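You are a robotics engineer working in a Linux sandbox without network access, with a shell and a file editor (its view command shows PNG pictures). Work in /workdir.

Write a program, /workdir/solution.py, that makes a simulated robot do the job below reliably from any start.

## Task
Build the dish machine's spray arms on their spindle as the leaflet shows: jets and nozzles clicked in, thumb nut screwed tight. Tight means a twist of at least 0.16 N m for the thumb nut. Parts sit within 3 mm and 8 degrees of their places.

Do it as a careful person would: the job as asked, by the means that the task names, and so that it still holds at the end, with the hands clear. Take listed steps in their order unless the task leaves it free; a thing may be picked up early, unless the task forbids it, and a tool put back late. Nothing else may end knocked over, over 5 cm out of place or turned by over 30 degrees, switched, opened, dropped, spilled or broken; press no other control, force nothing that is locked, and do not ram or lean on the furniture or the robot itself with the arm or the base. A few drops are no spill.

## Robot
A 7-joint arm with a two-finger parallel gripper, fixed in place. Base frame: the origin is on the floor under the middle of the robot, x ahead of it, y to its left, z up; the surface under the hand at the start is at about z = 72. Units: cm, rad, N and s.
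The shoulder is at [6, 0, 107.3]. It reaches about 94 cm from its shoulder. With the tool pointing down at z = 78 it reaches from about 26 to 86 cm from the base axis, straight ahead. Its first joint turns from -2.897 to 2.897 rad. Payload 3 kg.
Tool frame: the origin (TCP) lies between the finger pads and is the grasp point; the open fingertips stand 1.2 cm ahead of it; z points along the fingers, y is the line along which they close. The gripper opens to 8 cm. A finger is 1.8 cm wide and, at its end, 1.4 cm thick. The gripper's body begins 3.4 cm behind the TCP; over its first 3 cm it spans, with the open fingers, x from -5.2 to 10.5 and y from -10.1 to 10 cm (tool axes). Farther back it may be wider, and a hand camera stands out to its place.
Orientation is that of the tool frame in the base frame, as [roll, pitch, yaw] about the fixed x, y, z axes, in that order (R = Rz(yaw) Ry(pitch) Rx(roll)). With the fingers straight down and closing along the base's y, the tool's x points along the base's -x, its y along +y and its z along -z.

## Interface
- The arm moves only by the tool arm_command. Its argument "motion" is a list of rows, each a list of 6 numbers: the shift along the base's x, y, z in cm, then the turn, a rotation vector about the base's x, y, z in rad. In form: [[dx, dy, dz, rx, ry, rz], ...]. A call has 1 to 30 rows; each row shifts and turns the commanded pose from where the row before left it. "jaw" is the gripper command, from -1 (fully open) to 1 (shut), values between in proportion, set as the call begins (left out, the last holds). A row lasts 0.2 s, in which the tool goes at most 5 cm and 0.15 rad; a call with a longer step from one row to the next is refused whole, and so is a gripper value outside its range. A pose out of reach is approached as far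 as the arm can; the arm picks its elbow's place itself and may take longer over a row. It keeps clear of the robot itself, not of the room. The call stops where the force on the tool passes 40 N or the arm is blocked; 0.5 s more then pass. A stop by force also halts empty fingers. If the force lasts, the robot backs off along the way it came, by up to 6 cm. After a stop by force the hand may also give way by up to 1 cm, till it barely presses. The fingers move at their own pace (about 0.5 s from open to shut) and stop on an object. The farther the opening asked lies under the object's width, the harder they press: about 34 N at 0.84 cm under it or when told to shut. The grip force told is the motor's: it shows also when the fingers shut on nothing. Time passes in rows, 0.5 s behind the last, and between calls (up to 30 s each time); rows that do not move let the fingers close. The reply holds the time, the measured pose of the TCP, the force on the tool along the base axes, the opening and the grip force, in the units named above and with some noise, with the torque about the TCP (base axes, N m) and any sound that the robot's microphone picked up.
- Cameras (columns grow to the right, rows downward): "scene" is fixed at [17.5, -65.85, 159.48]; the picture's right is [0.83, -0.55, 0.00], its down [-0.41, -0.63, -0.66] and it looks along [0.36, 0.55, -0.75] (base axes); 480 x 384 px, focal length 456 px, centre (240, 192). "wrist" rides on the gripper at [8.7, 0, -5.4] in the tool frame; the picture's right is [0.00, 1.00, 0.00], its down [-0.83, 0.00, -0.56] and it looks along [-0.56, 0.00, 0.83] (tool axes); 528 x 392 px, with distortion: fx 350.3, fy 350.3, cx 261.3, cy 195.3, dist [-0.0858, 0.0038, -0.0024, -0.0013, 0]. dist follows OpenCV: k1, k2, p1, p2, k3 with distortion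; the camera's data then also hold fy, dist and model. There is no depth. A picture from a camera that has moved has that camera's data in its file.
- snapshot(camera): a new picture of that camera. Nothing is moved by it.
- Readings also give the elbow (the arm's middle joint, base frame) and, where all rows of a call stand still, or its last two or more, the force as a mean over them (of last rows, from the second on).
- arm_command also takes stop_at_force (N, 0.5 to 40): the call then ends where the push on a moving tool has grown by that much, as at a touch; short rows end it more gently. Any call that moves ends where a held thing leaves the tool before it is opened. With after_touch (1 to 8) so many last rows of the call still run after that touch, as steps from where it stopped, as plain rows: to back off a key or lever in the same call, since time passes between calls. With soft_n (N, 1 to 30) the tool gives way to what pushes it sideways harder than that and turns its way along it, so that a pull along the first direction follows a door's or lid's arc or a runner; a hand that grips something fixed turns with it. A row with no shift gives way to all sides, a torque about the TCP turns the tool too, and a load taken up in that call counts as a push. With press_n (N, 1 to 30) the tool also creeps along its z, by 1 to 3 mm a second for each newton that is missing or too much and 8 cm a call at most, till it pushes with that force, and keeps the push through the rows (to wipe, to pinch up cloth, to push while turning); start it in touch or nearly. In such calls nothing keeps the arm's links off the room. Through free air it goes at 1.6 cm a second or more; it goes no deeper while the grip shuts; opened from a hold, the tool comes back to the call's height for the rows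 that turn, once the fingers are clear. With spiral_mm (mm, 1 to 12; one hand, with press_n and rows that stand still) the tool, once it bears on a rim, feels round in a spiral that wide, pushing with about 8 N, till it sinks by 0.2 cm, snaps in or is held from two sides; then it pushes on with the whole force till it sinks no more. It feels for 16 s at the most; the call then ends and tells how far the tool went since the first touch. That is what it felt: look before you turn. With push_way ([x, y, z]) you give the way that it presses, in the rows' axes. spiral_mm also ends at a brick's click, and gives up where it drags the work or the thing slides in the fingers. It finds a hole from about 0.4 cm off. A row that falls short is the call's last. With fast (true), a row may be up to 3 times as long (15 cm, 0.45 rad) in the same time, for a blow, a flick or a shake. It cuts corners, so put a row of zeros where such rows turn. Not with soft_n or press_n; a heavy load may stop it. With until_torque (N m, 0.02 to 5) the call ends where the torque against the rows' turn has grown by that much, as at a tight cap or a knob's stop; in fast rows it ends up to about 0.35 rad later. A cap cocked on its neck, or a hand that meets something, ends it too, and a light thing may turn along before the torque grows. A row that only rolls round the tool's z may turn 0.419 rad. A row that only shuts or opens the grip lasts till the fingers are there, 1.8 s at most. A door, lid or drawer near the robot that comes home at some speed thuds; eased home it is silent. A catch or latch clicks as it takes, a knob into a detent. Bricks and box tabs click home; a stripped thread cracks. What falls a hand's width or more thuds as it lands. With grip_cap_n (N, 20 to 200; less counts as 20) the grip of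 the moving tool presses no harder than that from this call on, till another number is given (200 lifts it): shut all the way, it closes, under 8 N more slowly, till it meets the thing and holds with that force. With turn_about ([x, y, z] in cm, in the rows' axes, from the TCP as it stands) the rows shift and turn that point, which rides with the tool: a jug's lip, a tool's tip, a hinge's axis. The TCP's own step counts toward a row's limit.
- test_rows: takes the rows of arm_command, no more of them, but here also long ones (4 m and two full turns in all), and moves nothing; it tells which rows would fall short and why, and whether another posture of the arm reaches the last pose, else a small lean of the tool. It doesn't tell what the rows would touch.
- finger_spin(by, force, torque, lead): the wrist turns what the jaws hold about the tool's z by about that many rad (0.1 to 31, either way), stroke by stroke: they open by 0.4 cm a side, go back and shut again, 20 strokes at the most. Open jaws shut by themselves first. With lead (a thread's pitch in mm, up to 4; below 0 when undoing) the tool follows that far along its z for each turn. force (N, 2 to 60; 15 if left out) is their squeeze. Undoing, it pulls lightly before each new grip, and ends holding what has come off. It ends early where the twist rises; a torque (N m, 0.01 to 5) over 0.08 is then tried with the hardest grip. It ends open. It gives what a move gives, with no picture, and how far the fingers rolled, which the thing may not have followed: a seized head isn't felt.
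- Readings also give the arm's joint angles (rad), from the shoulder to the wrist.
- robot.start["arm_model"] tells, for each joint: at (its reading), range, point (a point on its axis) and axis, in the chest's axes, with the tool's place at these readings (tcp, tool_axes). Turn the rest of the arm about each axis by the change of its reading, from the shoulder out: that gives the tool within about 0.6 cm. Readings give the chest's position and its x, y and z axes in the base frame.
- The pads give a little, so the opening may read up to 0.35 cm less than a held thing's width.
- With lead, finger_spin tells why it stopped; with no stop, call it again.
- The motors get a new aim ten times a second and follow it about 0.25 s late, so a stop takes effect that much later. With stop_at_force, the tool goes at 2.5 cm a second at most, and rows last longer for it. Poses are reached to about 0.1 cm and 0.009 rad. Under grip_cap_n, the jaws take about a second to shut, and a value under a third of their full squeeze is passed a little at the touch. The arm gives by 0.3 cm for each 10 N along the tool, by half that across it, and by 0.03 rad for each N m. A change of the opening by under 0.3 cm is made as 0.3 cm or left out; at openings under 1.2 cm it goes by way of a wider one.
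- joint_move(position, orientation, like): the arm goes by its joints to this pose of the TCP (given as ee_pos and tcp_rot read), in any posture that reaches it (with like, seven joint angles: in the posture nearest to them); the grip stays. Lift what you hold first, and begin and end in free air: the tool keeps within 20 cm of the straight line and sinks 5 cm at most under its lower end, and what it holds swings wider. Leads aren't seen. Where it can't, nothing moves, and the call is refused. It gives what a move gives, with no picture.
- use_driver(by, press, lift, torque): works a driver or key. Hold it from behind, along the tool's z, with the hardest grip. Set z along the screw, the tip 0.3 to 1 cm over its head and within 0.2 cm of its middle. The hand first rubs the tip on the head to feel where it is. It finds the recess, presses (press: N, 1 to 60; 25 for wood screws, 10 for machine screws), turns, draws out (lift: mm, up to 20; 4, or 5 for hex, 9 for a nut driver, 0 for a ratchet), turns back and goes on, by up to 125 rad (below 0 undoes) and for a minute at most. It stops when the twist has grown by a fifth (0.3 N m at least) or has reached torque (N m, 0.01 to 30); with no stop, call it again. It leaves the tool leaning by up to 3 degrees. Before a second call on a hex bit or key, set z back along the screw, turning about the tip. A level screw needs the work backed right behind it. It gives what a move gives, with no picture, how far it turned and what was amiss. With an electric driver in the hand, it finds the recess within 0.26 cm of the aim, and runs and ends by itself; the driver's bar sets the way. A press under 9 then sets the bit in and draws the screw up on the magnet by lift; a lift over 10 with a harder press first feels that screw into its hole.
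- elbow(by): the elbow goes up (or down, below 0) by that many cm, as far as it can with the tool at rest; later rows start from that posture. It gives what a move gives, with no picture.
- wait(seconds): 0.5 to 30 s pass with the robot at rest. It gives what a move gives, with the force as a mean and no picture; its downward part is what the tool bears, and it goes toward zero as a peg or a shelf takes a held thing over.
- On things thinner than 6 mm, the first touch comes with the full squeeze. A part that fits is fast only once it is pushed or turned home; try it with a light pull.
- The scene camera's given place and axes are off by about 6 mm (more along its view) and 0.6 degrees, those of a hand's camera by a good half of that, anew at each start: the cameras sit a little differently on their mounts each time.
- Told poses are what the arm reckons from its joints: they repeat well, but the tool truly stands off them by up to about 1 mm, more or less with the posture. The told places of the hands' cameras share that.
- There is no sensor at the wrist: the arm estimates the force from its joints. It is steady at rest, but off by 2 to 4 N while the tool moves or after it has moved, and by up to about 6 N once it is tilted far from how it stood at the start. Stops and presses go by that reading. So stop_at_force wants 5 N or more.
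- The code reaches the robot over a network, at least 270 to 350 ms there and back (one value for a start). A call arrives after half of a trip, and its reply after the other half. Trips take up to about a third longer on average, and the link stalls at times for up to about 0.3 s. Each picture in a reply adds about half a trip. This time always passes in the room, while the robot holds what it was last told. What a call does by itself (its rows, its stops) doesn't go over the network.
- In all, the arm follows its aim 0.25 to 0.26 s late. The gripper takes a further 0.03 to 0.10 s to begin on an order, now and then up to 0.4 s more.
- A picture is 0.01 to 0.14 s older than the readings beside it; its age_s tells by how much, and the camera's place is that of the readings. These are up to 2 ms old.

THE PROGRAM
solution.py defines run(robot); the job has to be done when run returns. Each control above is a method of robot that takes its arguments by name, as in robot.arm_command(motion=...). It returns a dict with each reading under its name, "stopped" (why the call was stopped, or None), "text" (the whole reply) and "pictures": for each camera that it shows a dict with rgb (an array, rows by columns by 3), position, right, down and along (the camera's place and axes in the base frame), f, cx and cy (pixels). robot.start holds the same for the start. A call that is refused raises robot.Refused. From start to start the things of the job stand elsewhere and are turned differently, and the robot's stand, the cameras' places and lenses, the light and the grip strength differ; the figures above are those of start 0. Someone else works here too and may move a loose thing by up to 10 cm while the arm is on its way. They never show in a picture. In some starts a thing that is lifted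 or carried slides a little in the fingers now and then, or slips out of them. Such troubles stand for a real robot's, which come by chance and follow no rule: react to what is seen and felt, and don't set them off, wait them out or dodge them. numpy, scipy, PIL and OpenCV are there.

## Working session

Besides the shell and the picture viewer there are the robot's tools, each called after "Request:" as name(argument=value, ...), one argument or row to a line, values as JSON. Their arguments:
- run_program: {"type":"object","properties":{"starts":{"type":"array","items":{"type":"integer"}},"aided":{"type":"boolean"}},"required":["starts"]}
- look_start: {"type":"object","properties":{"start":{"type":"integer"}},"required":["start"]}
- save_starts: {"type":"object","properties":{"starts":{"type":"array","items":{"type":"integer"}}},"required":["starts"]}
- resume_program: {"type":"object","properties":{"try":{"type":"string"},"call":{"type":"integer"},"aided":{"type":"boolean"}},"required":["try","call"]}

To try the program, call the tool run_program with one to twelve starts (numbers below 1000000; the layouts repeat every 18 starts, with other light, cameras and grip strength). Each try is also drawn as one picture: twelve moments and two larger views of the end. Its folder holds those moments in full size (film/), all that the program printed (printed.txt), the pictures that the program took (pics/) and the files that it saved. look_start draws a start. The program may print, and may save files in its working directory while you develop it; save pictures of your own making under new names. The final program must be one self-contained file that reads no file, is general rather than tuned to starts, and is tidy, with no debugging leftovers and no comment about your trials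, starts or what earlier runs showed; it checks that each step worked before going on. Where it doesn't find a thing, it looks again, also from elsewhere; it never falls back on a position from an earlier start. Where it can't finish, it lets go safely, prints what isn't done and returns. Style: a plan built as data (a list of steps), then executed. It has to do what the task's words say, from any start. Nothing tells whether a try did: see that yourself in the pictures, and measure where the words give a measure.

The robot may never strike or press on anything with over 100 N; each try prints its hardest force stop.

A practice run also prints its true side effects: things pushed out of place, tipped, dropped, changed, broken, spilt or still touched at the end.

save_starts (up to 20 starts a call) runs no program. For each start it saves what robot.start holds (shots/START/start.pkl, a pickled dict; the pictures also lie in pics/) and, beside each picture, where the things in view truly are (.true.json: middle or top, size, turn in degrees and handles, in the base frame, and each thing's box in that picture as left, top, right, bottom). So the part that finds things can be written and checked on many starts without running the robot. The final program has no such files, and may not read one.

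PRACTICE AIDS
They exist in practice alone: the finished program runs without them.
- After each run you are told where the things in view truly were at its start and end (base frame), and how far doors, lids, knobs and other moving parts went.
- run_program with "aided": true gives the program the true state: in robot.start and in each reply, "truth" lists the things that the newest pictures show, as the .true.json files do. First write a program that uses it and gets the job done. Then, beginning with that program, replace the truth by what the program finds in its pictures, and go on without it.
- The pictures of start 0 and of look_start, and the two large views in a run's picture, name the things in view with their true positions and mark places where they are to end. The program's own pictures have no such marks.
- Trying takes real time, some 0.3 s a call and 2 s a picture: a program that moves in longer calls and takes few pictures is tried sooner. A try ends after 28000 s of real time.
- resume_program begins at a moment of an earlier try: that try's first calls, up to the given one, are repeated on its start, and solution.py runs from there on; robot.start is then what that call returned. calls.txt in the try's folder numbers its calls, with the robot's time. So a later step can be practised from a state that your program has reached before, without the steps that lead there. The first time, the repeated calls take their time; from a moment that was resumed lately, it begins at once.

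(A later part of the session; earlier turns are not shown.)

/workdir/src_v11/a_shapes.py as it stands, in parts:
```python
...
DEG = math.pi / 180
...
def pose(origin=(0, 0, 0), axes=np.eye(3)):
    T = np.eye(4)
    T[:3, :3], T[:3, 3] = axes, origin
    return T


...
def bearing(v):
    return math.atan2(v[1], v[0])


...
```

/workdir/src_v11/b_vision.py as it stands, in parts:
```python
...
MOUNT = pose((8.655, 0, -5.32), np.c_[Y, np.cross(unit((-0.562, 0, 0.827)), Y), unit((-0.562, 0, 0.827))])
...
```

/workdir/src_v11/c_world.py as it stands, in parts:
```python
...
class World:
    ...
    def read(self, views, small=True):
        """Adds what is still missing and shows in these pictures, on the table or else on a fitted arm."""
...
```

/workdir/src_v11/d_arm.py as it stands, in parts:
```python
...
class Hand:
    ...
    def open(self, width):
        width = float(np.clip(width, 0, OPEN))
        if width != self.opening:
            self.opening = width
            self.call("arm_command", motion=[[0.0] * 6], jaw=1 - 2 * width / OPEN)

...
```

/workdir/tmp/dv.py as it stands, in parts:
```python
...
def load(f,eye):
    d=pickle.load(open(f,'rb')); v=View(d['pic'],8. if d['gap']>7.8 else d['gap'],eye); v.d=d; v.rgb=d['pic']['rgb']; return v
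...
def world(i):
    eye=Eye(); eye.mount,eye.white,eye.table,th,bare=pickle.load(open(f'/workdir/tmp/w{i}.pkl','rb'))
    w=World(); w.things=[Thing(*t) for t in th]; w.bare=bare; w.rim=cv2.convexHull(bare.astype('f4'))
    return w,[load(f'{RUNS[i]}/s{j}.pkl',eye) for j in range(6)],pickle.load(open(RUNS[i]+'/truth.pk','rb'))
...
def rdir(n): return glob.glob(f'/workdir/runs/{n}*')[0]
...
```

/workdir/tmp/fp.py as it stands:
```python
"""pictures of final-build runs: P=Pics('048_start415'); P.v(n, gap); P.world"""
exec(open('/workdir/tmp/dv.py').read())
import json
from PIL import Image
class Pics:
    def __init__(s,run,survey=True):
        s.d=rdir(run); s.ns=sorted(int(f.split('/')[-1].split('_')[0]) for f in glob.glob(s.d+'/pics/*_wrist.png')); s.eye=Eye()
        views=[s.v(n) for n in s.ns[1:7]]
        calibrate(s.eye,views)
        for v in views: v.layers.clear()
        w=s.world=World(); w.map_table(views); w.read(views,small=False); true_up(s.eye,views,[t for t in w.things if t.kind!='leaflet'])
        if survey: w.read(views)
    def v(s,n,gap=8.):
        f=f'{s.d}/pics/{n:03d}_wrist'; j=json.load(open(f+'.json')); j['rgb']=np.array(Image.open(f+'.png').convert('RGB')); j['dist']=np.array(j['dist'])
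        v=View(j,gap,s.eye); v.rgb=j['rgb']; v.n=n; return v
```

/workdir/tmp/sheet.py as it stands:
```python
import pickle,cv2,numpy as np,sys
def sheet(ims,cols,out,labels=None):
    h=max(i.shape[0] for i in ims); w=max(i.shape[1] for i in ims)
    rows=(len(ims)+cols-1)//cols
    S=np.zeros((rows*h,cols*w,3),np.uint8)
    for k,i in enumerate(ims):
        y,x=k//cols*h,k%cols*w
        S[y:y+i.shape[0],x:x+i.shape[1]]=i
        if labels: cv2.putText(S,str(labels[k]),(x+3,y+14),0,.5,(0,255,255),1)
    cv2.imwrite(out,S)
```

```bash
cd /workdir
cat src/e_plan.py
```

```text
# ---------------------------------------------------------------- planning

PAD_MIDDLE, PAD_HALF = np.array([0, 0, 0.3]), 0.9
PAD_CORNERS = np.array([(-0.9, 0, 1.2), (0.9, 0, 1.2)])
SIDEWAYS, FLATTEST = -75 * DEG, -82.5 * DEG
USUAL_HOLD = pose((-1.05, 0, 0.72), hand_axes(0, -81 * DEG).T)
ROUND = np.arange(0, 360, 7.5) * DEG
HIGHER = 3.0


@dataclass
class Grip:
    """A part between the pads: the hand's pose that takes it, and the part's pose in the tool."""
    part: Thing
    tool: np.ndarray
    hold: np.ndarray
    width: float
    cost: float = 0.0
    opening: float = OPEN


def hand_pitch(hold):
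    """The pitch that the hand has while a part held like this stands upright."""
    return math.atan2(-hold[0, 2], -hold[2, 2])


def upended(shape, T):
    """A ring or the nut turned over, with its rim where it was."""
    return T @ pose(Z * sum(shape.band), spin(X * math.pi))


def closings(part, to_fit):
    """The lines along which the fingers may close on a part: (direction, width, points of contact, floor, cost).

    The square ones come first. The others hold less well and only serve to move the part.
    """
    shape, axes = part.shape, part.at[:3, :3]
    band = apply(part.at, np.outer(np.linspace(*shape.band, 9), Z))
    if shape.sockets:
        ways = [axes @ level((side + turn) * DEG) for side in (90, -90) for turn in (0, 14, -14, 27, -27)]
    else:
        first = unit(np.cross(axes[:, 2], Z if abs(axes[2, 2]) < 0.999 else X))
        ways = [spin(axes[:, 2] * turn * DEG) @ first for turn in range(0, 360, 15)]
    found = [(way, shape.width, band, TABLE + 0.1, 0) for way in ways if abs(way[2]) < 0.55]
    if to_fit:
        return found
    if shape.sockets:
        hub = apply(part.at, np.outer(np.linspace(shape.seat + 0.35, shape.high[2], 3), Z))
        return found + [(axes @ level((end + turn) * DEG), shape.width, hub, part.at[2, 3] + shape.seat + 0.02, 2)
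                        for end in (0, 180) for turn in (0, 20, -20, 40, -40)]
    skin = apply(part.at, shape.skin)
    for way in (level(bearing(axes[:, 2]) + turn * DEG) for turn in range(0, 360, 15)):
        spread, slant = skin @ way, abs(way @ axes[:, 2])
        ends = [skin[abs(spread - end) < 0.05].mean(0) for end in (spread.min(), spread.max())]
        if slant > 0.2:
            found.append((way, np.ptp(spread), np.mean(ends, 0)[None], TABLE + 0.1, 1.5 if slant > 0.99 else 4))
    return found


def grips(part, to_fit):
    """The grips on a part that the table allows; with to_fit, only those it can be fitted with."""
    shape, found = part.shape, []
    offsets = np.stack(np.meshgrid(np.arange(-14, 15) * 0.07, [0], np.arange(3, 22) * 0.06), -1).reshape(-1, 3)
    for (way, width, contacts, floor, extra), pitch in itertools.product(closings(part, to_fit),
                                                                         np.arange(-45, 41, 5) * DEG):
        ahead = spin(-way * pitch) @ unit(way * way[2] - Z)
        axes, middle = np.c_[np.cross(way, ahead), way, ahead], contacts.mean(0)
        at = upended(shape, part.at) if shape.two_faced and (axes.T @ part.at[:3, 2]) @ (1, 0, -1) < 0 else part.at
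        inset = PAD_HALF - abs(offsets[:, None] + (contacts - middle) @ axes - PAD_MIDDLE).max(-1)
        bite = ramp(inset, 0, 0.5).mean(1)
        height = middle[2] - offsets @ axes[2]
        lowest = height + (PAD_CORNERS @ axes[2]).min() - (width / 2 + 2.0) * abs(way[2])
        cost = np.where((bite > 0.13) & (lowest > floor), 2.5 * (1 - bite), np.inf)
        cost += extra + 0.3 * abs(offsets[:, 0]) + 3 * abs(way[2]) + 0.5 * pitch ** 2
        if to_fit:
            cost += fitting_cost(shape, pose(axes=axes.T) @ shifted(at, -middle), offsets)
        while np.isfinite(cost).any():
            best = cost.argmin()
            tool = pose(middle - axes @ offsets[best], axes)
            found.append(Grip(part, tool, inv(tool) @ at, width, cost[best]))
            cost[height < height[best] + 0.2] = np.inf
    return found


def fitting_cost(shape, local, offsets=np.zeros((1, 3)), lenient=0.0):
    """How ill a hold suits the fitting of a part, for each offset of the part in the pads."""
    pitch, up = hand_pitch(local), local[:3, 2]
    proud = (PAD_MIDDLE - local[:3, 3] - offsets) @ up - PAD_HALF * abs(up).sum() + lenient
    off = max(0, abs(pitch) - lenient / 2)
    if shape in (JET, NOZZLE):
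        cost = 3 * min(abs(pitch - SIDEWAYS) - lenient / 2, off)
        return np.where((proud > 0.1) & (cost < 0.7) & (pitch > FLATTEST - lenient), cost, np.inf)
    if shape is NUT:
        centred = abs(local[0, 3] + offsets[:, 0]) < 0.04 + lenient
        return np.where((proud > 0) & centred & (off < 4 * DEG), 8 * off, np.inf)
    if shape.sockets:
        return np.where((proud > 0.3 - 4 * lenient) & (off < 31 * DEG), off + 2 * abs(local[1, 0]), np.inf)
    cost = min(abs(pitch - SIDEWAYS) + 0.3, off) if -92 * DEG - lenient < pitch < 31 * DEG + lenient else np.inf
    return np.where(proud > 0.08 - lenient, cost, np.inf)


def aligned(tool, hold, seat):
    """The tool's pose changed just enough to stand a held part on a seat."""
    part = tool @ hold
    hinge = np.cross(part[:3, 2], seat[:3, 2])
    turn = unit(hinge) * math.atan2(norm(hinge), part[:3, 2] @ seat[:3, 2])
    return nudged(tool, np.r_[seat[:3, 3] - part[:3, 3], turn], part[:3, 3])


def hovering(tool, up=1.9):
    """The hand's pose drawn back from a socket so far that the camera sees the socket over the fingers."""
    return shifted(tool, up * Z - (2.4 + 1.2 * up) * unit(tool[:3, 2] * (1, 1, 0)))


def mouth(arm, reach):
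    """The pose of a socket's mouth, leaning as it does when the push tips the arm on the spindle."""
    return pose(apply(arm.at, np.array([reach, 0, arm.shape.seat])), tipped(arm.heading, math.copysign(TIPPING, reach)))


def landing(tool, arm, reach):
    """The hand's pose at a socket, changed so that the stem stands upright on the bar just outside that socket."""
    beside = apply(arm.at, np.array([reach + math.copysign(2 * arm.shape.mouth + 0.05, reach), 0, arm.shape.seat]))
    return pose(beside, spin(Z * arm.heading)) @ inv(mouth(arm, reach)) @ tool


def laying(shape, hold):
    """How to lay a held part on the table so that it is easy to fit next: (cost, hand's pose at heading 0)."""
    if shape in (JET, NOZZLE):
        rests = [(90, 12, 0)]
    elif shape is NUT:
        rests = [(0, 25, 0), (90, 9, 4), (180, 10, 9)]
    else:
        rests = [(0, 25, 0), (180, 25, 0), (90, 9, 2)] if shape.two_faced else [(0, 8, 0)]
    pitches = np.arange(-60, 41, 2) * DEG
    ups = np.c_[-np.sin(pitches), 0 * pitches, -np.cos(pitches)]
    part_low = (apply(hold, shape.skin) @ ups.T).min(0)
    hand_low = np.minimum((PAD_CORNERS @ ups.T).min(0) - 0.08, (BODY_CORNERS @ ups.T).min(0) - 0.25)
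    fall, tilts = np.maximum(part_low - hand_low, 0), np.arccos(np.clip(ups @ hold[:3, 2], -1, 1)) / DEG
    cost = np.min([np.where(abs(tilts - tilt) < off, extra + abs(tilts - tilt) / off * 1.5, 14 + abs(tilts - tilt) / 30)
                   for tilt, off, extra in rests], 0) + 3 * fall + 10 * (fall > 0.5) + 0.3 * pitches ** 2
    best = cost.argmin()
    return cost[best], pose(Z * (TABLE + 0.04 + fall[best] - part_low[best]), hand_axes(0, pitches[best]))


class Planner:
    """Picks poses for the hand that the arm reaches and that keep clear of things.

    Unrest adds chance to the costs, so that a step that has failed is not tried in just the same way again.
    """

    def __init__(self, hand, world):
        self.hand, self.world = hand, world
        self.unrest, self.dice = 0.0, np.random.default_rng(0)

    def obstacles(self, *without, extra=()):
        return Obstacles(self.world.things + list(extra), self.world.ends(), without)

    def best(self, obstacles, tools, costs, check, enough=6):
        """The cheapest of the poses that the arm reaches and can rise from, as (cost, index); None if there is none.

        check(index) gives a further cost, or None to rule a pose out.
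        """
        if not len(tools):
            return None
        chain = self.hand.chain
        joints, strain = chain.postures(tools, self.hand.joints)
        strain[chain.approach(pose(5 * Z) @ np.array(tools), joints, 8, margin=0.08)[1] > 0.003] = np.inf
        costs = np.array(costs) + 0.5 * strain + 0.08 * norm(joints - self.hand.joints, axis=1)
        costs += self.unrest * self.dice.random(len(costs))
        found, forearms = [], chain.forearms(joints)
        for index in np.argsort(costs)[:np.isfinite(costs).sum()]:
            if len(found) >= enough or (found and costs[index] > min(found)[0]):
                break
            room = obstacles.forearm(forearms[index])
            extra = check(index) if room > 1.2 else None
            if extra is not None:
                found.append((costs[index] + extra + 4 * ramp(room, 5, 1) ** 2, index))
        return min(found, default=None)

    @staticmethod
    def crowding(obstacles, tool, gap, lifts=(0, 2, 5, 10), spare=0.12):
        """A cost for little room round the hand at a pose and above it; None for too little."""
        body, fingers = 99, 99
        for lift in lifts:
            body = min(body, obstacles.body(shifted(tool, Z * lift)))
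            fingers = min(fingers, obstacles.fingers(shifted(tool, Z * lift), gap, with_table=False))
            if body < 0.2 or fingers < spare:
                return None
        return 1.2 * ramp(body, 1.2, 0.2) + ramp(fingers, 0.5, 0.1)

    def grip(self, part, to_fit, extra=(), without=(), near=None):
        """The best grip on a part, to fit it with or else to lay it elsewhere; None if there is none."""
        obstacles, itself = self.obstacles(part, *without, extra=extra), self.obstacles(*without)
        overhead = Obstacles([thing for thing in self.world.things + list(extra)
                              if thing.fitted or thing.kind == "leaflet"], self.world.ends(), without)
        if any(overhead.load(part.shape, shifted(part.at, Z * lift)) < 0.1 for lift in np.arange(2.5, 12)):
            return None
        options = grips(part, to_fit)
        for grip in options:
            grip.cost += 0 if to_fit else laying(part.shape, grip.hold)[0]
            grip.cost += 0 if near is None else 2 * norm(turn_between(near, grip.tool))
        options.sort(key=lambda grip: grip.cost)

        def check(grip):
            for play, cost in ((1.5, 0), (0.7, 0.6)):
                crowding = self.crowding(obstacles, grip.tool, grip.width + play, spare=part.spare)
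                if crowding is not None and itself.body(grip.tool) > 0.2:
                    grip.opening = grip.width + play
                    return crowding + cost + 2 * ramp(obstacles.fingers(grip.tool, grip.width - 0.2, False), 0.15, -0.1)
            return None
        for first in range(0, len(options), 600):
            some = options[first:first + 600]
            found = self.best(obstacles, [grip.tool for grip in some], [grip.cost for grip in some],
                              lambda index: check(some[index]), 12)
            if found:
                return some[found[1]]
        return None

    def shoving(self, part):
        """The two poses between which the shut fingers push a small part out into the open; None if there are none."""
        obstacles, others = self.obstacles(), self.obstacles(part)
        firm = self.obstacles(*[thing for thing in self.world.movable() if thing.small])
        skin, foot = apply(part.at, part.shape.skin[::3]), pose((*part.middle[:2], underside(part.shape, part.at)))
        ways, costs = [], []
        for heading, turn, length in itertools.product(ROUND, np.arange(4) * math.pi / 2, (4, 9)):
            way = level(heading)
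            behind = ((part.middle - skin) @ way).max() + 2.0
            start = foot @ pose(1.45 * Z - behind * way, hand_axes(heading + turn))
            ways.append((start, shifted(start, way * length)))
            costs.append(3 * ramp(others.tree.query(part.middle + way * length)[0], 6, 1) + 0.1 * length)

        def check(index):
            start, end = ways[index]
            tools = [start] + steps_between(start, end, 1.0)
            rooms = [firm.tree.query(skin + (tool - start)[:3, 3])[0].min() for tool in tools]
            if min(rooms) < min(rooms[0], 1.0) - 0.15 or not self.world.on_table(end[:3, 3], 8):
                return None
            if any(firm.hand(tool, 0) < 0.1 for tool in tools):
                return None
            return self.crowding(obstacles, start, 0)
        found = self.best(obstacles, [start for start, _ in ways], costs, check, 12)
        return found and ways[found[1]]

    def threading(self, held, seat, spins=ROUND):
        """The best pose of the hand that holds a part at a seat on the spindle; None if there is none."""
        obstacles = self.obstacles(held.part)
        tools = [seat @ pose(axes=spin(Z * turn)) @ inv(held.hold) for turn in spins]

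        def check(index):
            if obstacles.load(held.part.shape, shifted(tools[index] @ held.hold, 1.5 * Z)) < 0:
                return None
            return self.crowding(obstacles, tools[index], held.width + 0.8, (0, 2, 5), -0.5)
        found = self.best(obstacles, tools, np.zeros(len(tools)), check, 48)
        return found and tools[found[1]]

    def plugging(self, held, arm, reach, extra=(), spins=ROUND):
        """The best pose of the hand that holds a part in a socket, as (cost, pose); None if there is none."""
        obstacles = self.obstacles(held.part, extra=extra)
        below = self.obstacles(held.part, arm, *self.world.riders(arm), extra=extra)
        tools = [mouth(arm, reach) @ pose(axes=spin(Z * turn)) @ inv(held.hold) for turn in spins]

        def check(index):
            tool, gap = tools[index], held.width + 0.8
            sunk = shifted(tool, -Z * TIPPING * abs(reach))
            if below.body(sunk) < 0.15 or below.fingers(sunk, gap) < 0.1:
                return None
            if obstacles.hand(hovering(tool), gap, (NOZZLE, held.hold)) < 0.25:
                return None
            landed = shifted(landing(tool, arm, reach), 0.8 * Z)
            if obstacles.body(landed) < 0.2 or below.body(shifted(landed, -Z * TIPPING * abs(reach))) < 0.15:
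                return None
            return self.crowding(obstacles, shifted(tool, 0.3 * Z), gap, (0, 2, 5), -0.3)
        hovers = [shifted(hovering(tool), up * Z) for up in (0, HIGHER) for tool in tools]
        strain = self.hand.chain.postures(hovers, self.hand.joints)[1].reshape(2, -1).max(0)
        found = self.best(obstacles, tools, 0.3 * strain, check, 48)
        return found and (found[0], tools[found[1]])

    def above(self, part, axes, height, gap, across):
        """The best pose of the hand over a part, along these axes and with its fingers closing across; or None."""
        obstacles = self.obstacles(part)
        tools = [pose(apply(part.at, height * Z), axes @ hand_axes(turn)) for turn in ROUND[::2]]
        found = self.best(obstacles, tools, [3 * norm(np.cross(tool[:3, 1], across)) for tool in tools],
                          lambda index: self.crowding(obstacles, tools[index], gap, (0, 2, 5), -0.3))
        return found and tools[found[1]]

    def reaches(self, arm, reach, extra=()):
        """What it costs to fill a socket with a part that is held as usual."""
        found = self.plugging(Grip(None, None, USUAL_HOLD, JET.width), arm, reach, extra, ROUND[::2])
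        return found[0] if found else np.inf

    def working_arms(self):
        """The two arms as they will stand on the spindle, turned so that all their sockets are in reach."""
        axis, options = self.world.one("spindle").at[:3, 3], []
        for slant in (45, -45, 30, -30, 60, -60):
            heading = bearing(axis) + slant * DEG
            arms = [Thing(kind, pose(axis + Z * height, spin(Z * (heading + turn))), fitted=True)
                    for kind, height, turn in (("wash arm", 4.5, 0), ("rinse arm", 9.1, math.pi / 2))]
            options.append((sum(min(10, self.reaches(arm, reach, arms[:count + 1]))
                                for count, arm in enumerate(arms) for reach in arm.shape.sockets), arms))
        return min(options, key=FIRST)[1]

    def spot(self, held, extra, choosy=True):
        """A pose of the hand that lays a held part on a bare place; if choosy, one from where it is easy to fit."""
        part, shape, hold = held.part, held.part.shape, held.hold
        laid, obstacles, spots = laying(shape, hold)[1], self.obstacles(part), self.world.bare[::3]
        room = obstacles.tree.query(np.c_[spots, np.full(len(spots), TABLE + 0.5)])[0] - min(shape.reach, 4)
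        out = norm(spots, axis=1)
        costs = (0.04 * norm(spots - self.hand.aim[:2, 3], axis=1) + 0.06 * abs(out - 58) + 2 * ramp(out, 48, 38)
                 + 3 * ramp(room, 8, 2) + 3 * ramp(norm(spots - self.world.one("spindle").at[:2, 3], axis=1), 29, 18))
        tried = []
        for spot in spots[room > 2][np.argsort(costs[room > 2])]:
            if len(tried) > 50:
                break
            if not self.world.on_table(spot, 9) or any(norm(spot - other) < 4 for other in tried):
                continue
            tried.append(spot)
            tools = [pose((*spot, 0), spin(Z * heading)) @ laid for heading in np.arange(0, 360, 30) * DEG]

            def check(index):
                tool = tools[index]
                later = at_rest(shape, tool @ hold)
                ends = apply(later, np.array([shape.low, shape.high]))
                if (obstacles.tree.query(apply(later, shape.skin[::2]))[0].min() < (2 if part.small else 3.5)
                        or not all(self.world.on_table(end, 4) for end in ends)):
                    return None
                crowding = self.crowding(obstacles, tool, held.width + 1.2, (0, 4))
                return None if crowding is None or (choosy and not self._can_go_on(part, later, extra)) else crowding
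            found = self.best(obstacles, tools, [(tool @ hold)[:2, 2] @ unit(spot) for tool in tools], check, 1)
            if found:
                return tools[found[1]]
        return None

    def _can_go_on(self, part, later, extra):
        with self.world.supposing([(part, later)]):
            return self.grip(part, part.shape is not NUT or tilt_of(later) < 0.1, extra) is not None

    def viewpoint(self, point, distance, earlier=()):
        """A pose of the hand from which the camera sees a point, from another side than the earlier pictures."""
        obstacles, tools, costs, rays = self.obstacles(), [], [], []
        used = [unit(point - view.camera[:3, 3]) for view in earlier]
        for heading, pitch in itertools.product(np.arange(0, 360, 30) * DEG, np.arange(-30, 31, 10) * DEG):
            axes = hand_axes(heading + bearing(point), pitch)
            ray = axes @ MOUNT[:3, :3] @ unit((0, -0.12, 1))
            rays.append(ray)
            tools.append(pose(point - ray * distance - axes @ MOUNT[:3, 3], axes))
            costs.append(2 * abs(math.acos(-ray[2]) - 0.5) + 0.25 * norm(turn_between(self.hand.aim, tools[-1]))
                         + 3 * sum(ramp(norm(ray - other), 0.7, 0) for other in used))

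        def check(index):
            if obstacles.hand(tools[index], OPEN) < 1.5:
                return None
            sight = point - np.outer(np.arange(3, distance), rays[index])
            return 6 * ramp(obstacles.tree.query(sight)[0].min(), 1.8, 0.5)
        found = self.best(obstacles, tools, costs, check, 40)
        return found and tools[found[1]]

    def turning(self, arm, angle):
        """The poses of the hand that, astride a fitted arm, turn it by an angle; None if there are none."""
        obstacles, shape = self.obstacles(arm, *self.world.riders(arm)), arm.shape
        turns = np.linspace(0, angle, 2 + int(abs(angle) / (3 * DEG)))
        spots = (np.mean(np.abs(shape.sockets)), shape.high[0] - 1.4)
        ways = [[arm.at @ pose(axes=spin(Z * turn)) @ pose((end * reach, 0, 1.6), hand_axes(heading, pitch * DEG))
                 for turn in turns]
                for pitch in (0, -20, 20) for end in (1, -1) for reach in spots for heading in (0, math.pi)]

        def check(index):
            way = ways[index]
            if self.obstacles().body(way[0]) < 0.3:
                return None
            costs = [self.crowding(obstacles, tool, shape.bar + 1.6) for tool in way[::3] + way[-1:]]
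            if None in costs:
                return None
            joints, strain = self.hand.chain.postures(way[:1], self.hand.joints)
            for tool in way:
                joints, error = self.hand.chain.approach(tool[None], joints, 6, margin=0.08)
                if error[0] > 0.005 or joints[0, 3] < 0.6:
                    return None
            return max(costs)
        found = self.best(obstacles, [way[0] for way in ways], np.arange(len(ways)) // 8 * 0.3, check, 6)
        return found and ways[found[1]]
```

View /workdir/runs/073_start472/film.png

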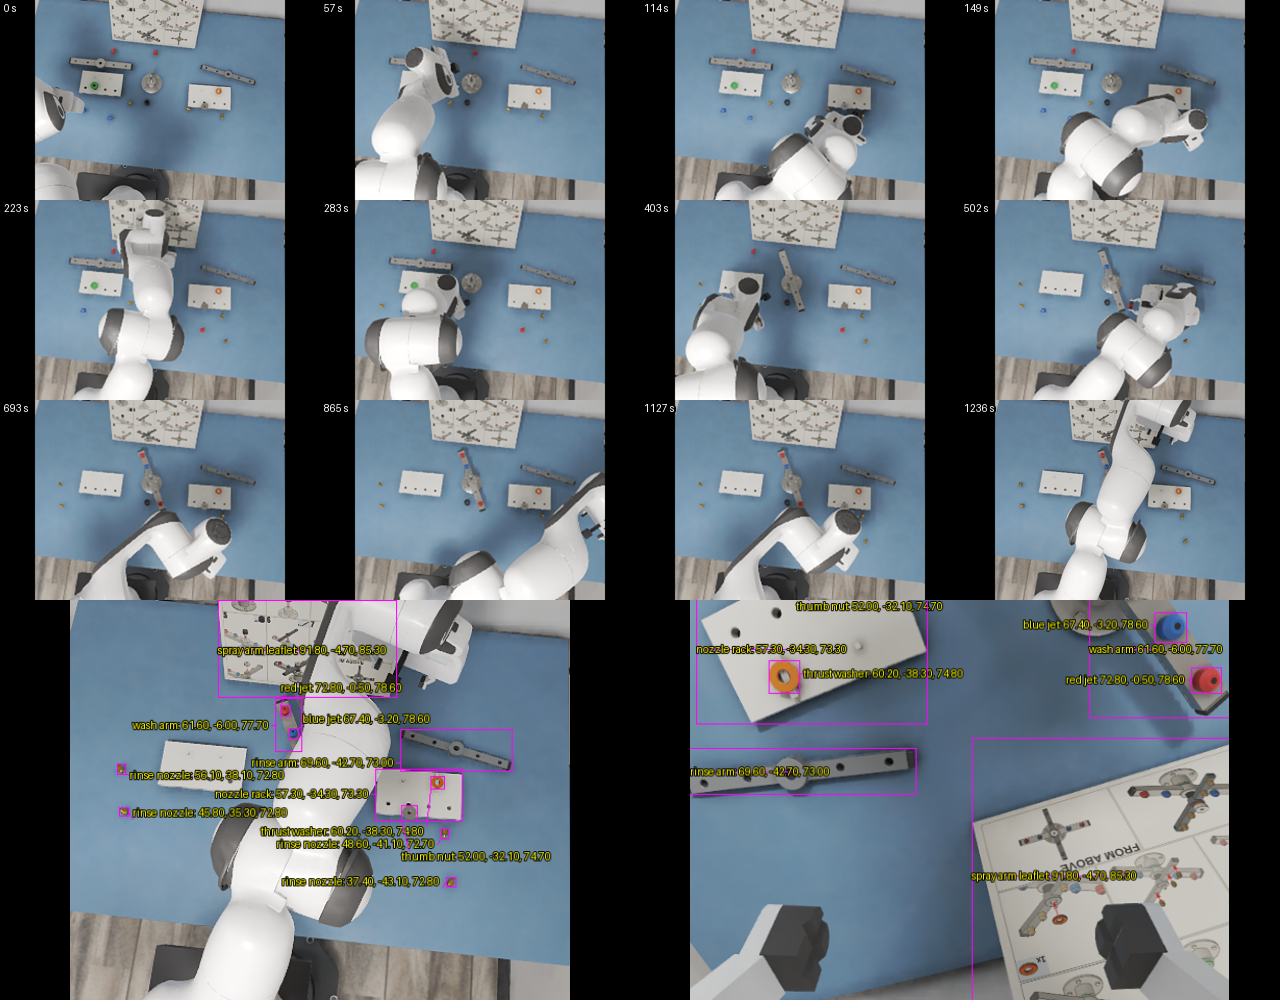

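```bash
cd /workdir && export OMP_NUM_THREADS=1 OPENBLAS_NUM_THREADS=1 && python - <<'EOF'
exec(open('tmp/dv.py').read())
import json
for run,lo,hi in (('073_start472',255,300),('073_start461',205,250)):
    d=rdir(run); print(run)
    ns=sorted(int(f.split('/')[-1].split('_')[0]) for f in glob.glob(d+'/pics/*_wrist.png'))
    for n in ns:
        if lo<=n<=hi:
            j=json.load(open(f'{d}/pics/{n:03d}_wrist.json'))
            C=pose(j['position'],np.array([j['right'],j['down'],j['along']]).T); T=C@inv(MOUNT)
            print(n,np.round(T[:3,3],1),'head',round(bearing(np.cross(T[:3,1],Z))/DEG),'pitch',round(math.atan2(-T[2,0],-T[2,2])/DEG))
EOF
awk '$1>=250 && $1<=285' runs/073_start472/calls.txt | tr '\n' ';'; tail -12 runs/073_start461/calls.txt | tr '\n' ';'
```

```text
073_start472
255 [ 49.3 -17.5  82.9] head -95 pitch -82
259 [ 40.5 -31.8  83.7] head -29 pitch 15
261 [ 40.5 -31.8  77.1] head -30 pitch 15
266 [ 40.5 -31.7  78.5] head -30 pitch 15
270 [71.3  4.5 84.4] head 108 pitch -77
272 [73.2  4.7 81.4] head 85 pitch -76
281 [72.8 -0.1 79.1] head 85 pitch -74
293 [73.5  5.5 82.9] head 85 pitch -75
296 [44.9 23.9 83.5] head 115 pitch 15
299 [44.9 23.9 77.2] head 116 pitch 15
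073_start461
207 [71.6 -1.6 79.4] head -138 pitch -76
219 [67.3 -5.  83. ] head -138 pitch -75
224 [58.4  2.8 83.6] head 39 pitch 10
226 [58.3  2.8 77.3] head 38 pitch 15
231 [58.4  2.6 78.7] head 38 pitch 15
235 [ 80.9 -19.2  84.5] head -139 pitch -76
237 [ 81.1 -19.1  81.3] head -138 pitch -75
247 [ 84.3 -15.8  79.2] head -138 pitch -75
250 597.6 s arm_command;251 598.8 s arm_command;252 600.8 s arm_command;253 601.8 s arm_command;254 604.4 s arm_command;255 606.0 s arm_command;256 606.3 s snapshot;257 612.1 s arm_command;258 613.1 s arm_command;259 613.4 s snapshot;260 616.2 s arm_command;261 617.6 s arm_command;262 617.9 s snapshot;263 620.3 s arm_command;264 623.5 s arm_command;265 624.8 s arm_command;266 627.0 s arm_command;267 627.3 s snapshot;268 632.9 s arm_command;269 634.5 s arm_command;270 639.2 s arm_command;271 640.6 s arm_command;272 640.9 s snapshot;273 645.1 s arm_command;274 645.4 s snapshot;275 648.2 s arm_command;276 648.6 s snapshot;277 651.8 s arm_command;278 652.1 s snapshot;279 656.3 s arm_command;280 656.6 s snapshot;281 661.2 s arm_command;282 661.5 s snapshot;283 666.8 s arm_command;284 667.1 s snapshot;285 670.2 s arm_command;229 544.8 s snapshot;230 547.0 s arm_command;231 547.3 s snapshot;232 549.5 s arm_command;233 549.8 s snapshot;234 552.0 s arm_command;235 552.3 s snapshot;236 554.5 s arm_command;237 554.8 s snapshot;238 555.6 s snapshot;239 556.4 s snapshot;240 557.2 s snapshot;
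```

View /workdir/runs/073_start461/film.png

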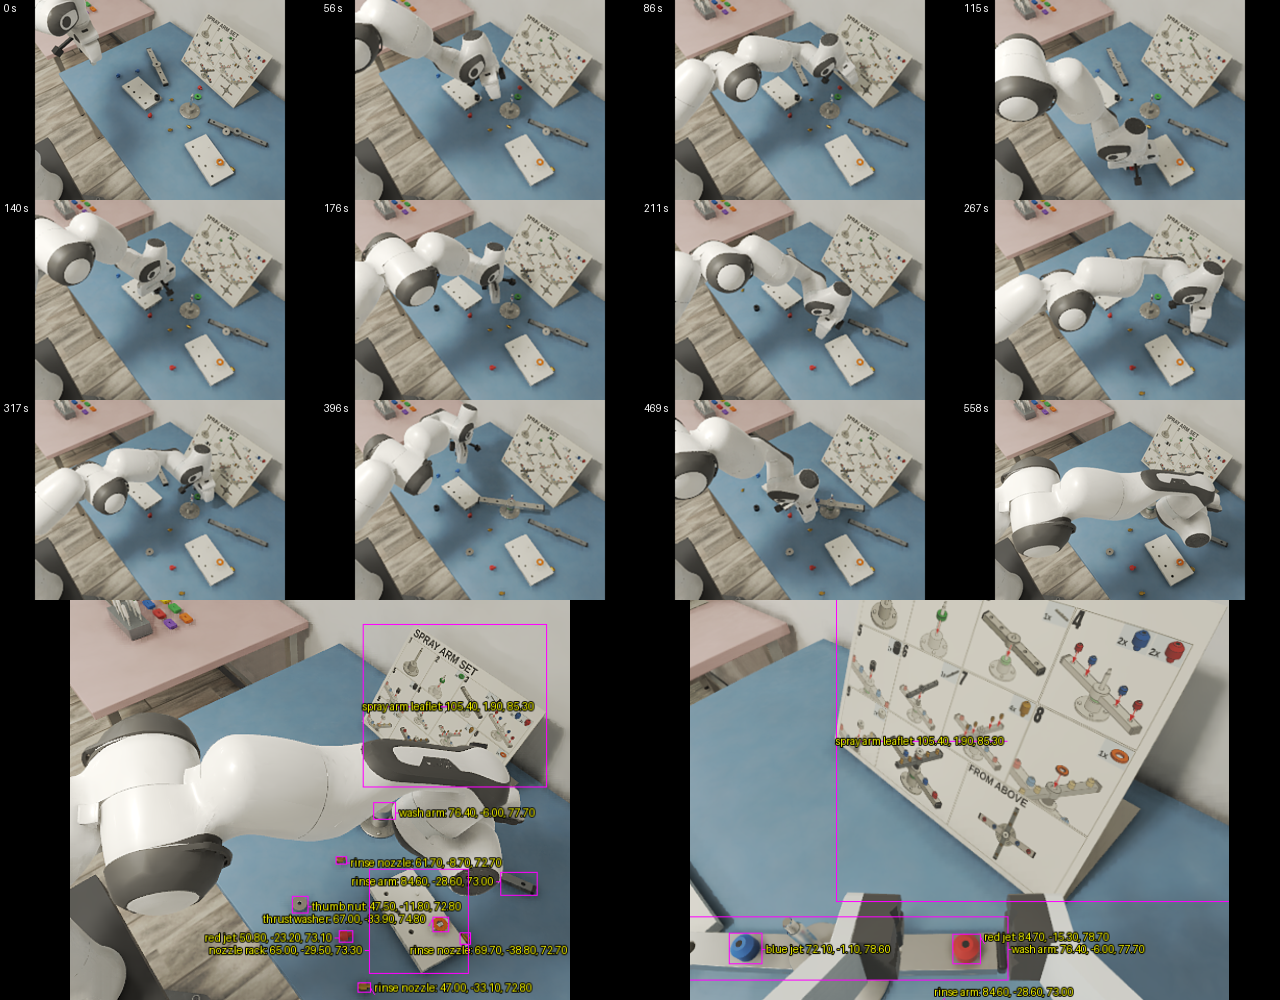

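```bash
cd /workdir && export OMP_NUM_THREADS=1 OPENBLAS_NUM_THREADS=1 && python - <<'EOF'
exec(open('tmp/dv.py').read())
import json
for run,lo,hi in (('073_start472',296,330),):
    d=rdir(run); print(run)
    ns=sorted(int(f.split('/')[-1].split('_')[0]) for f in glob.glob(d+'/pics/*_wrist.png'))
    for n in ns:
        if lo<=n<=hi:
            j=json.load(open(f'{d}/pics/{n:03d}_wrist.json'))
            C=pose(j['position'],np.array([j['right'],j['down'],j['along']]).T); T=C@inv(MOUNT)
            print(n,np.round(T[:3,3],1),'head',round(bearing(np.cross(T[:3,1],Z))/DEG),'pitch',round(math.atan2(-T[2,0],-T[2,2])/DEG))
exec(open('tmp/fp.py').read())
P=Pics('073_start472',False); print(P.world.rim[:,0].round(0).tolist())
EOF
grep -h "left the tool" runs/0[3-7]*/log.txt | grep "arm_co" | sed 's/.*#[0-9]* arm_co//; s/F=.*gap/gap/; s/: the held.*//' | head -50
```

```text
073_start472
296 [44.9 23.9 83.5] head 115 pitch 15
299 [44.9 23.9 77.2] head 116 pitch 15
305 [44.8 23.9 78.5] head 116 pitch 15
310 [50.6  4.1 96. ] head 102 pitch 0
312 [55.7 11.7 95.9] head -168 pitch 0
314 [70.7 11.4 96. ] head -171 pitch 0
316 [55.1 28.3 96. ] head -153 pitch 0
319 [39.1  5.9 96. ] head 137 pitch 0
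321 [ 43.2 -13.4  94.5] head 55 pitch 10
323 [ 40.5 -26.1 104. ] head -33 pitch -15
325 [ 47.9  -4.9 104. ] head -6 pitch -15
327 [ 44.9  17.3 104. ] head 21 pitch -15
329 [ 64.7  21.2 103.9] head 18 pitch -15
[[102.0, 27.0], [100.0, 39.0], [99.0, 43.0], [87.0, 56.0], [86.0, 57.0], [63.0, 57.0], [26.0, 36.0], [22.0, -36.0], [22.0, -56.0], [23.0, -59.0], [29.0, -67.0], [31.0, -69.0], [80.0, -69.0], [81.0, -68.0], [96.0, -48.0], [98.0, -45.0], [100.0, -40.0], [101.0, -34.0], [102.0, 19.0]]
 {'motion': 7} t=85.1 p=[62.73, -21.74, 78.58] gap=0.0  stopped in row 6
 {'motion': 3} t=261.1 p=[52.03, -54.9, 75.67] gap=0.0  stopped in row 3
 {'motion': 26} t=827.9 p=[46.6, 32.95, 87.71] gap=0.0  stopped in row 5
 {'motion': 7} t=638.7 p=[42.42, 27.76, 78.06] gap=0.0  stopped in row 5
 {'motion': 26} t=898.5 p=[53.48, 24.51, 88.42] gap=0.0  stopped in row 10
 {'motion': 26} t=929.0 p=[58.25, -11.49, 88.6] gap=0.0  stopped in row 10
 {'motion': 7} t=1137.5 p=[73.79, -39.27, 78.29] gap=0.0  stopped in row 6
 {'motion': 30} t=139.3 p=[71.52, 42.32, 81.74] gap=0.0  stopped in row 4
 {'motion': 17} t=197.7 p=[50.18, 21.75, 84.35] gap=0.0  stopped in row 12
 {'motion': 13} t=112.3 p=[49.1, 29.12, 78.4] gap=0.0  stopped in row 4
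 {'motion': 25} t=624.3 p=[50.32, -31.17, 84.26] gap=0.0  stopped in row 8
 {'motion': 30} t=647.2 p=[23.97, 53.11, 90.46] gap=0.0  stopped in row 9
 {'motion': 15} t=1419.2 p=[70.37, 29.32, 88.17] gap=0.0  stopped in row 4
 {'motion': 28} t=261.9 p=[54.62, -21.1, 84.29] gap=0.0  stopped in row 17
 {'motion': 30} t=468.2 p=[38.14, 18.58, 87.39] gap=0.0  stopped in row 6
 {'motion': 19} t=721.4 p=[43.9, -35.56, 88.76] gap=0.0  stopped in row 7
 {'motion': 7} t=803.0 p=[48.14, -57.86, 77.77] gap=0.0  stopped in row 5
 {'motion': 17} t=1300.7 p=[74.75, -32.18, 78.59] gap=0.0  stopped in row 4
 {'motion': 30} t=1058.8 p=[52.38, -38.83, 88.4] gap=0.0  stopped in row 11
 {'motion': 14} t=206.1 p=[66.13, -26.74, 78.48] gap=0.0  stopped in row 5
 {'motion': 30} t=1152.3 p=[71.63, 22.07, 91.58] gap=0.0  stopped in row 21
 {'motion': 30} t=702.0 p=[47.56, 20.94, 88.58] gap=0.0  stopped in row 5
 {'motion': 7} t=1116.0 p=[73.85, -39.33, 78.29] gap=0.0  stopped in row 6
 {'motion': 7} t=1683.6 p=[61.53, -6.02, 88.78] gap=0.0  stopped in row 4
 {'motion': 7} t=1720.9 p=[61.48, -5.99, 89.0] gap=0.0  stopped in row 5
 {'motion': 7} t=1757.1 p=[61.53, -5.96, 88.74] gap=0.0  stopped in row 4
 {'motion': 7} t=1793.9 p=[61.54, -6.0, 88.81] gap=0.0  stopped in row 4
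 {'motion': 7} t=1838.0 p=[61.49, -5.93, 88.63] gap=0.0  stopped in row 4
 {'motion': 7} t=1882.0 p=[61.42, -6.01, 88.58] gap=0.0  stopped in row 4
 {'motion': 7} t=181.8 p=[56.95, 13.04, 79.3] gap=0.0  stopped in row 6
 {'motion': 29} t=493.6 p=[65.53, 2.97, 90.28] gap=0.0  stopped in row 12
```

```bash
cd /workdir; ls; cmp solution.py final_073.py && echo same; wc -l src/*.py; grep -n "def " src/f_job.py
```

```text
final_045.py
final_048.py
final_055.py
final_056.py
final_062.py
final_063.py
final_073.py
pics
runs
shots
solution.py
src
src_v10
src_v11
src_v2
src_v3
src_v4
src_v5
src_v6
src_v7
src_v8
src_v9
start0
tmp
same
   265 src/a_shapes.py
   347 src/b_vision.py
   362 src/c_world.py
   358 src/d_arm.py
   382 src/e_plan.py
   778 src/f_job.py
  2492 total
26:    def __init__(self, robot):
38:    def axis(self):
42:    def top(self):
47:    def crossed(self):
51:    def on_spindle(self, height, heading=0.0):
54:    def to_come(self, kind):
58:    def nearest(self, parts):
61:    def move(self, goal):
69:    def views_from(self, tools):
79:    def views_of(self, points, distance):
87:    def sweep(self, places):
95:    def survey(self):
111:    def search(self):
125:    def _read(self, views):
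132:    def study(self, part):
139:    def recognise(self, part, views):
144:    def measure_spindle(self):
161:    def plan_grip(self, part, to_fit, near=None):
165:    def uncover(self, part):
178:    def clear_round(self, part):
192:    def shove(self, start, end):
207:    def take(self, part, to_fit=True):
244:    def close_on(self, grip):
263:    def check_hold(self):
277:    def look_at_hold(self):
286:    def holds_well(self):
292:    def let_go(self, play=1.2):
296:    def let_down(self):
302:    def lay(self):
320:    def free_hand(self):
324:    def fetch(self, kind):
335:    def make_room(self):
357:    def set_arms(self, headings, within):
375:    def turn(self, arm, angle, way):
387:    def cross_arms(self, within=3 * DEG):
392:    def over_tip(self, spins=ROUND, heading=0.0):
414:    def check_bed(self, over):
429:    def make_bed(self, kind):
434:    def feel_in(self, tool, depth, enough):
447:    def thread(self, kind):
454:    def confirm(self, part):
460:    def slip_on(self, kind):
478:    def shows(self, part):
482:    def sits(self, part, views, held=()):
489:    def plug(self, kind, reach):
499:    def set_in(self, kind, arm, reach):
518:    def push_in(self, arm, reach):
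533:    def slide_in(self, tool, arm, reach):
560:    def at_socket(self, arm, reach):
568:    def right_stem(self, arm, reach):
575:    def press_home(self, part, reach):
602:    def straighten(self, part, reach):
620:    def above(self, part, frame, height, gap, across):
626:    def clicked_in(self, part, reach, pressed=False):
640:    def over_socket(self, arm, reach):
663:    def screw(self):
675:    def start_nut(self):
692:    def spin_nut(self, nut, height, torque, lead):
712:    def unscrew(self, nut):
724:    def attempt(self, action, *arguments):
735:    def recover(self, hitch):
771:def run(robot):
```

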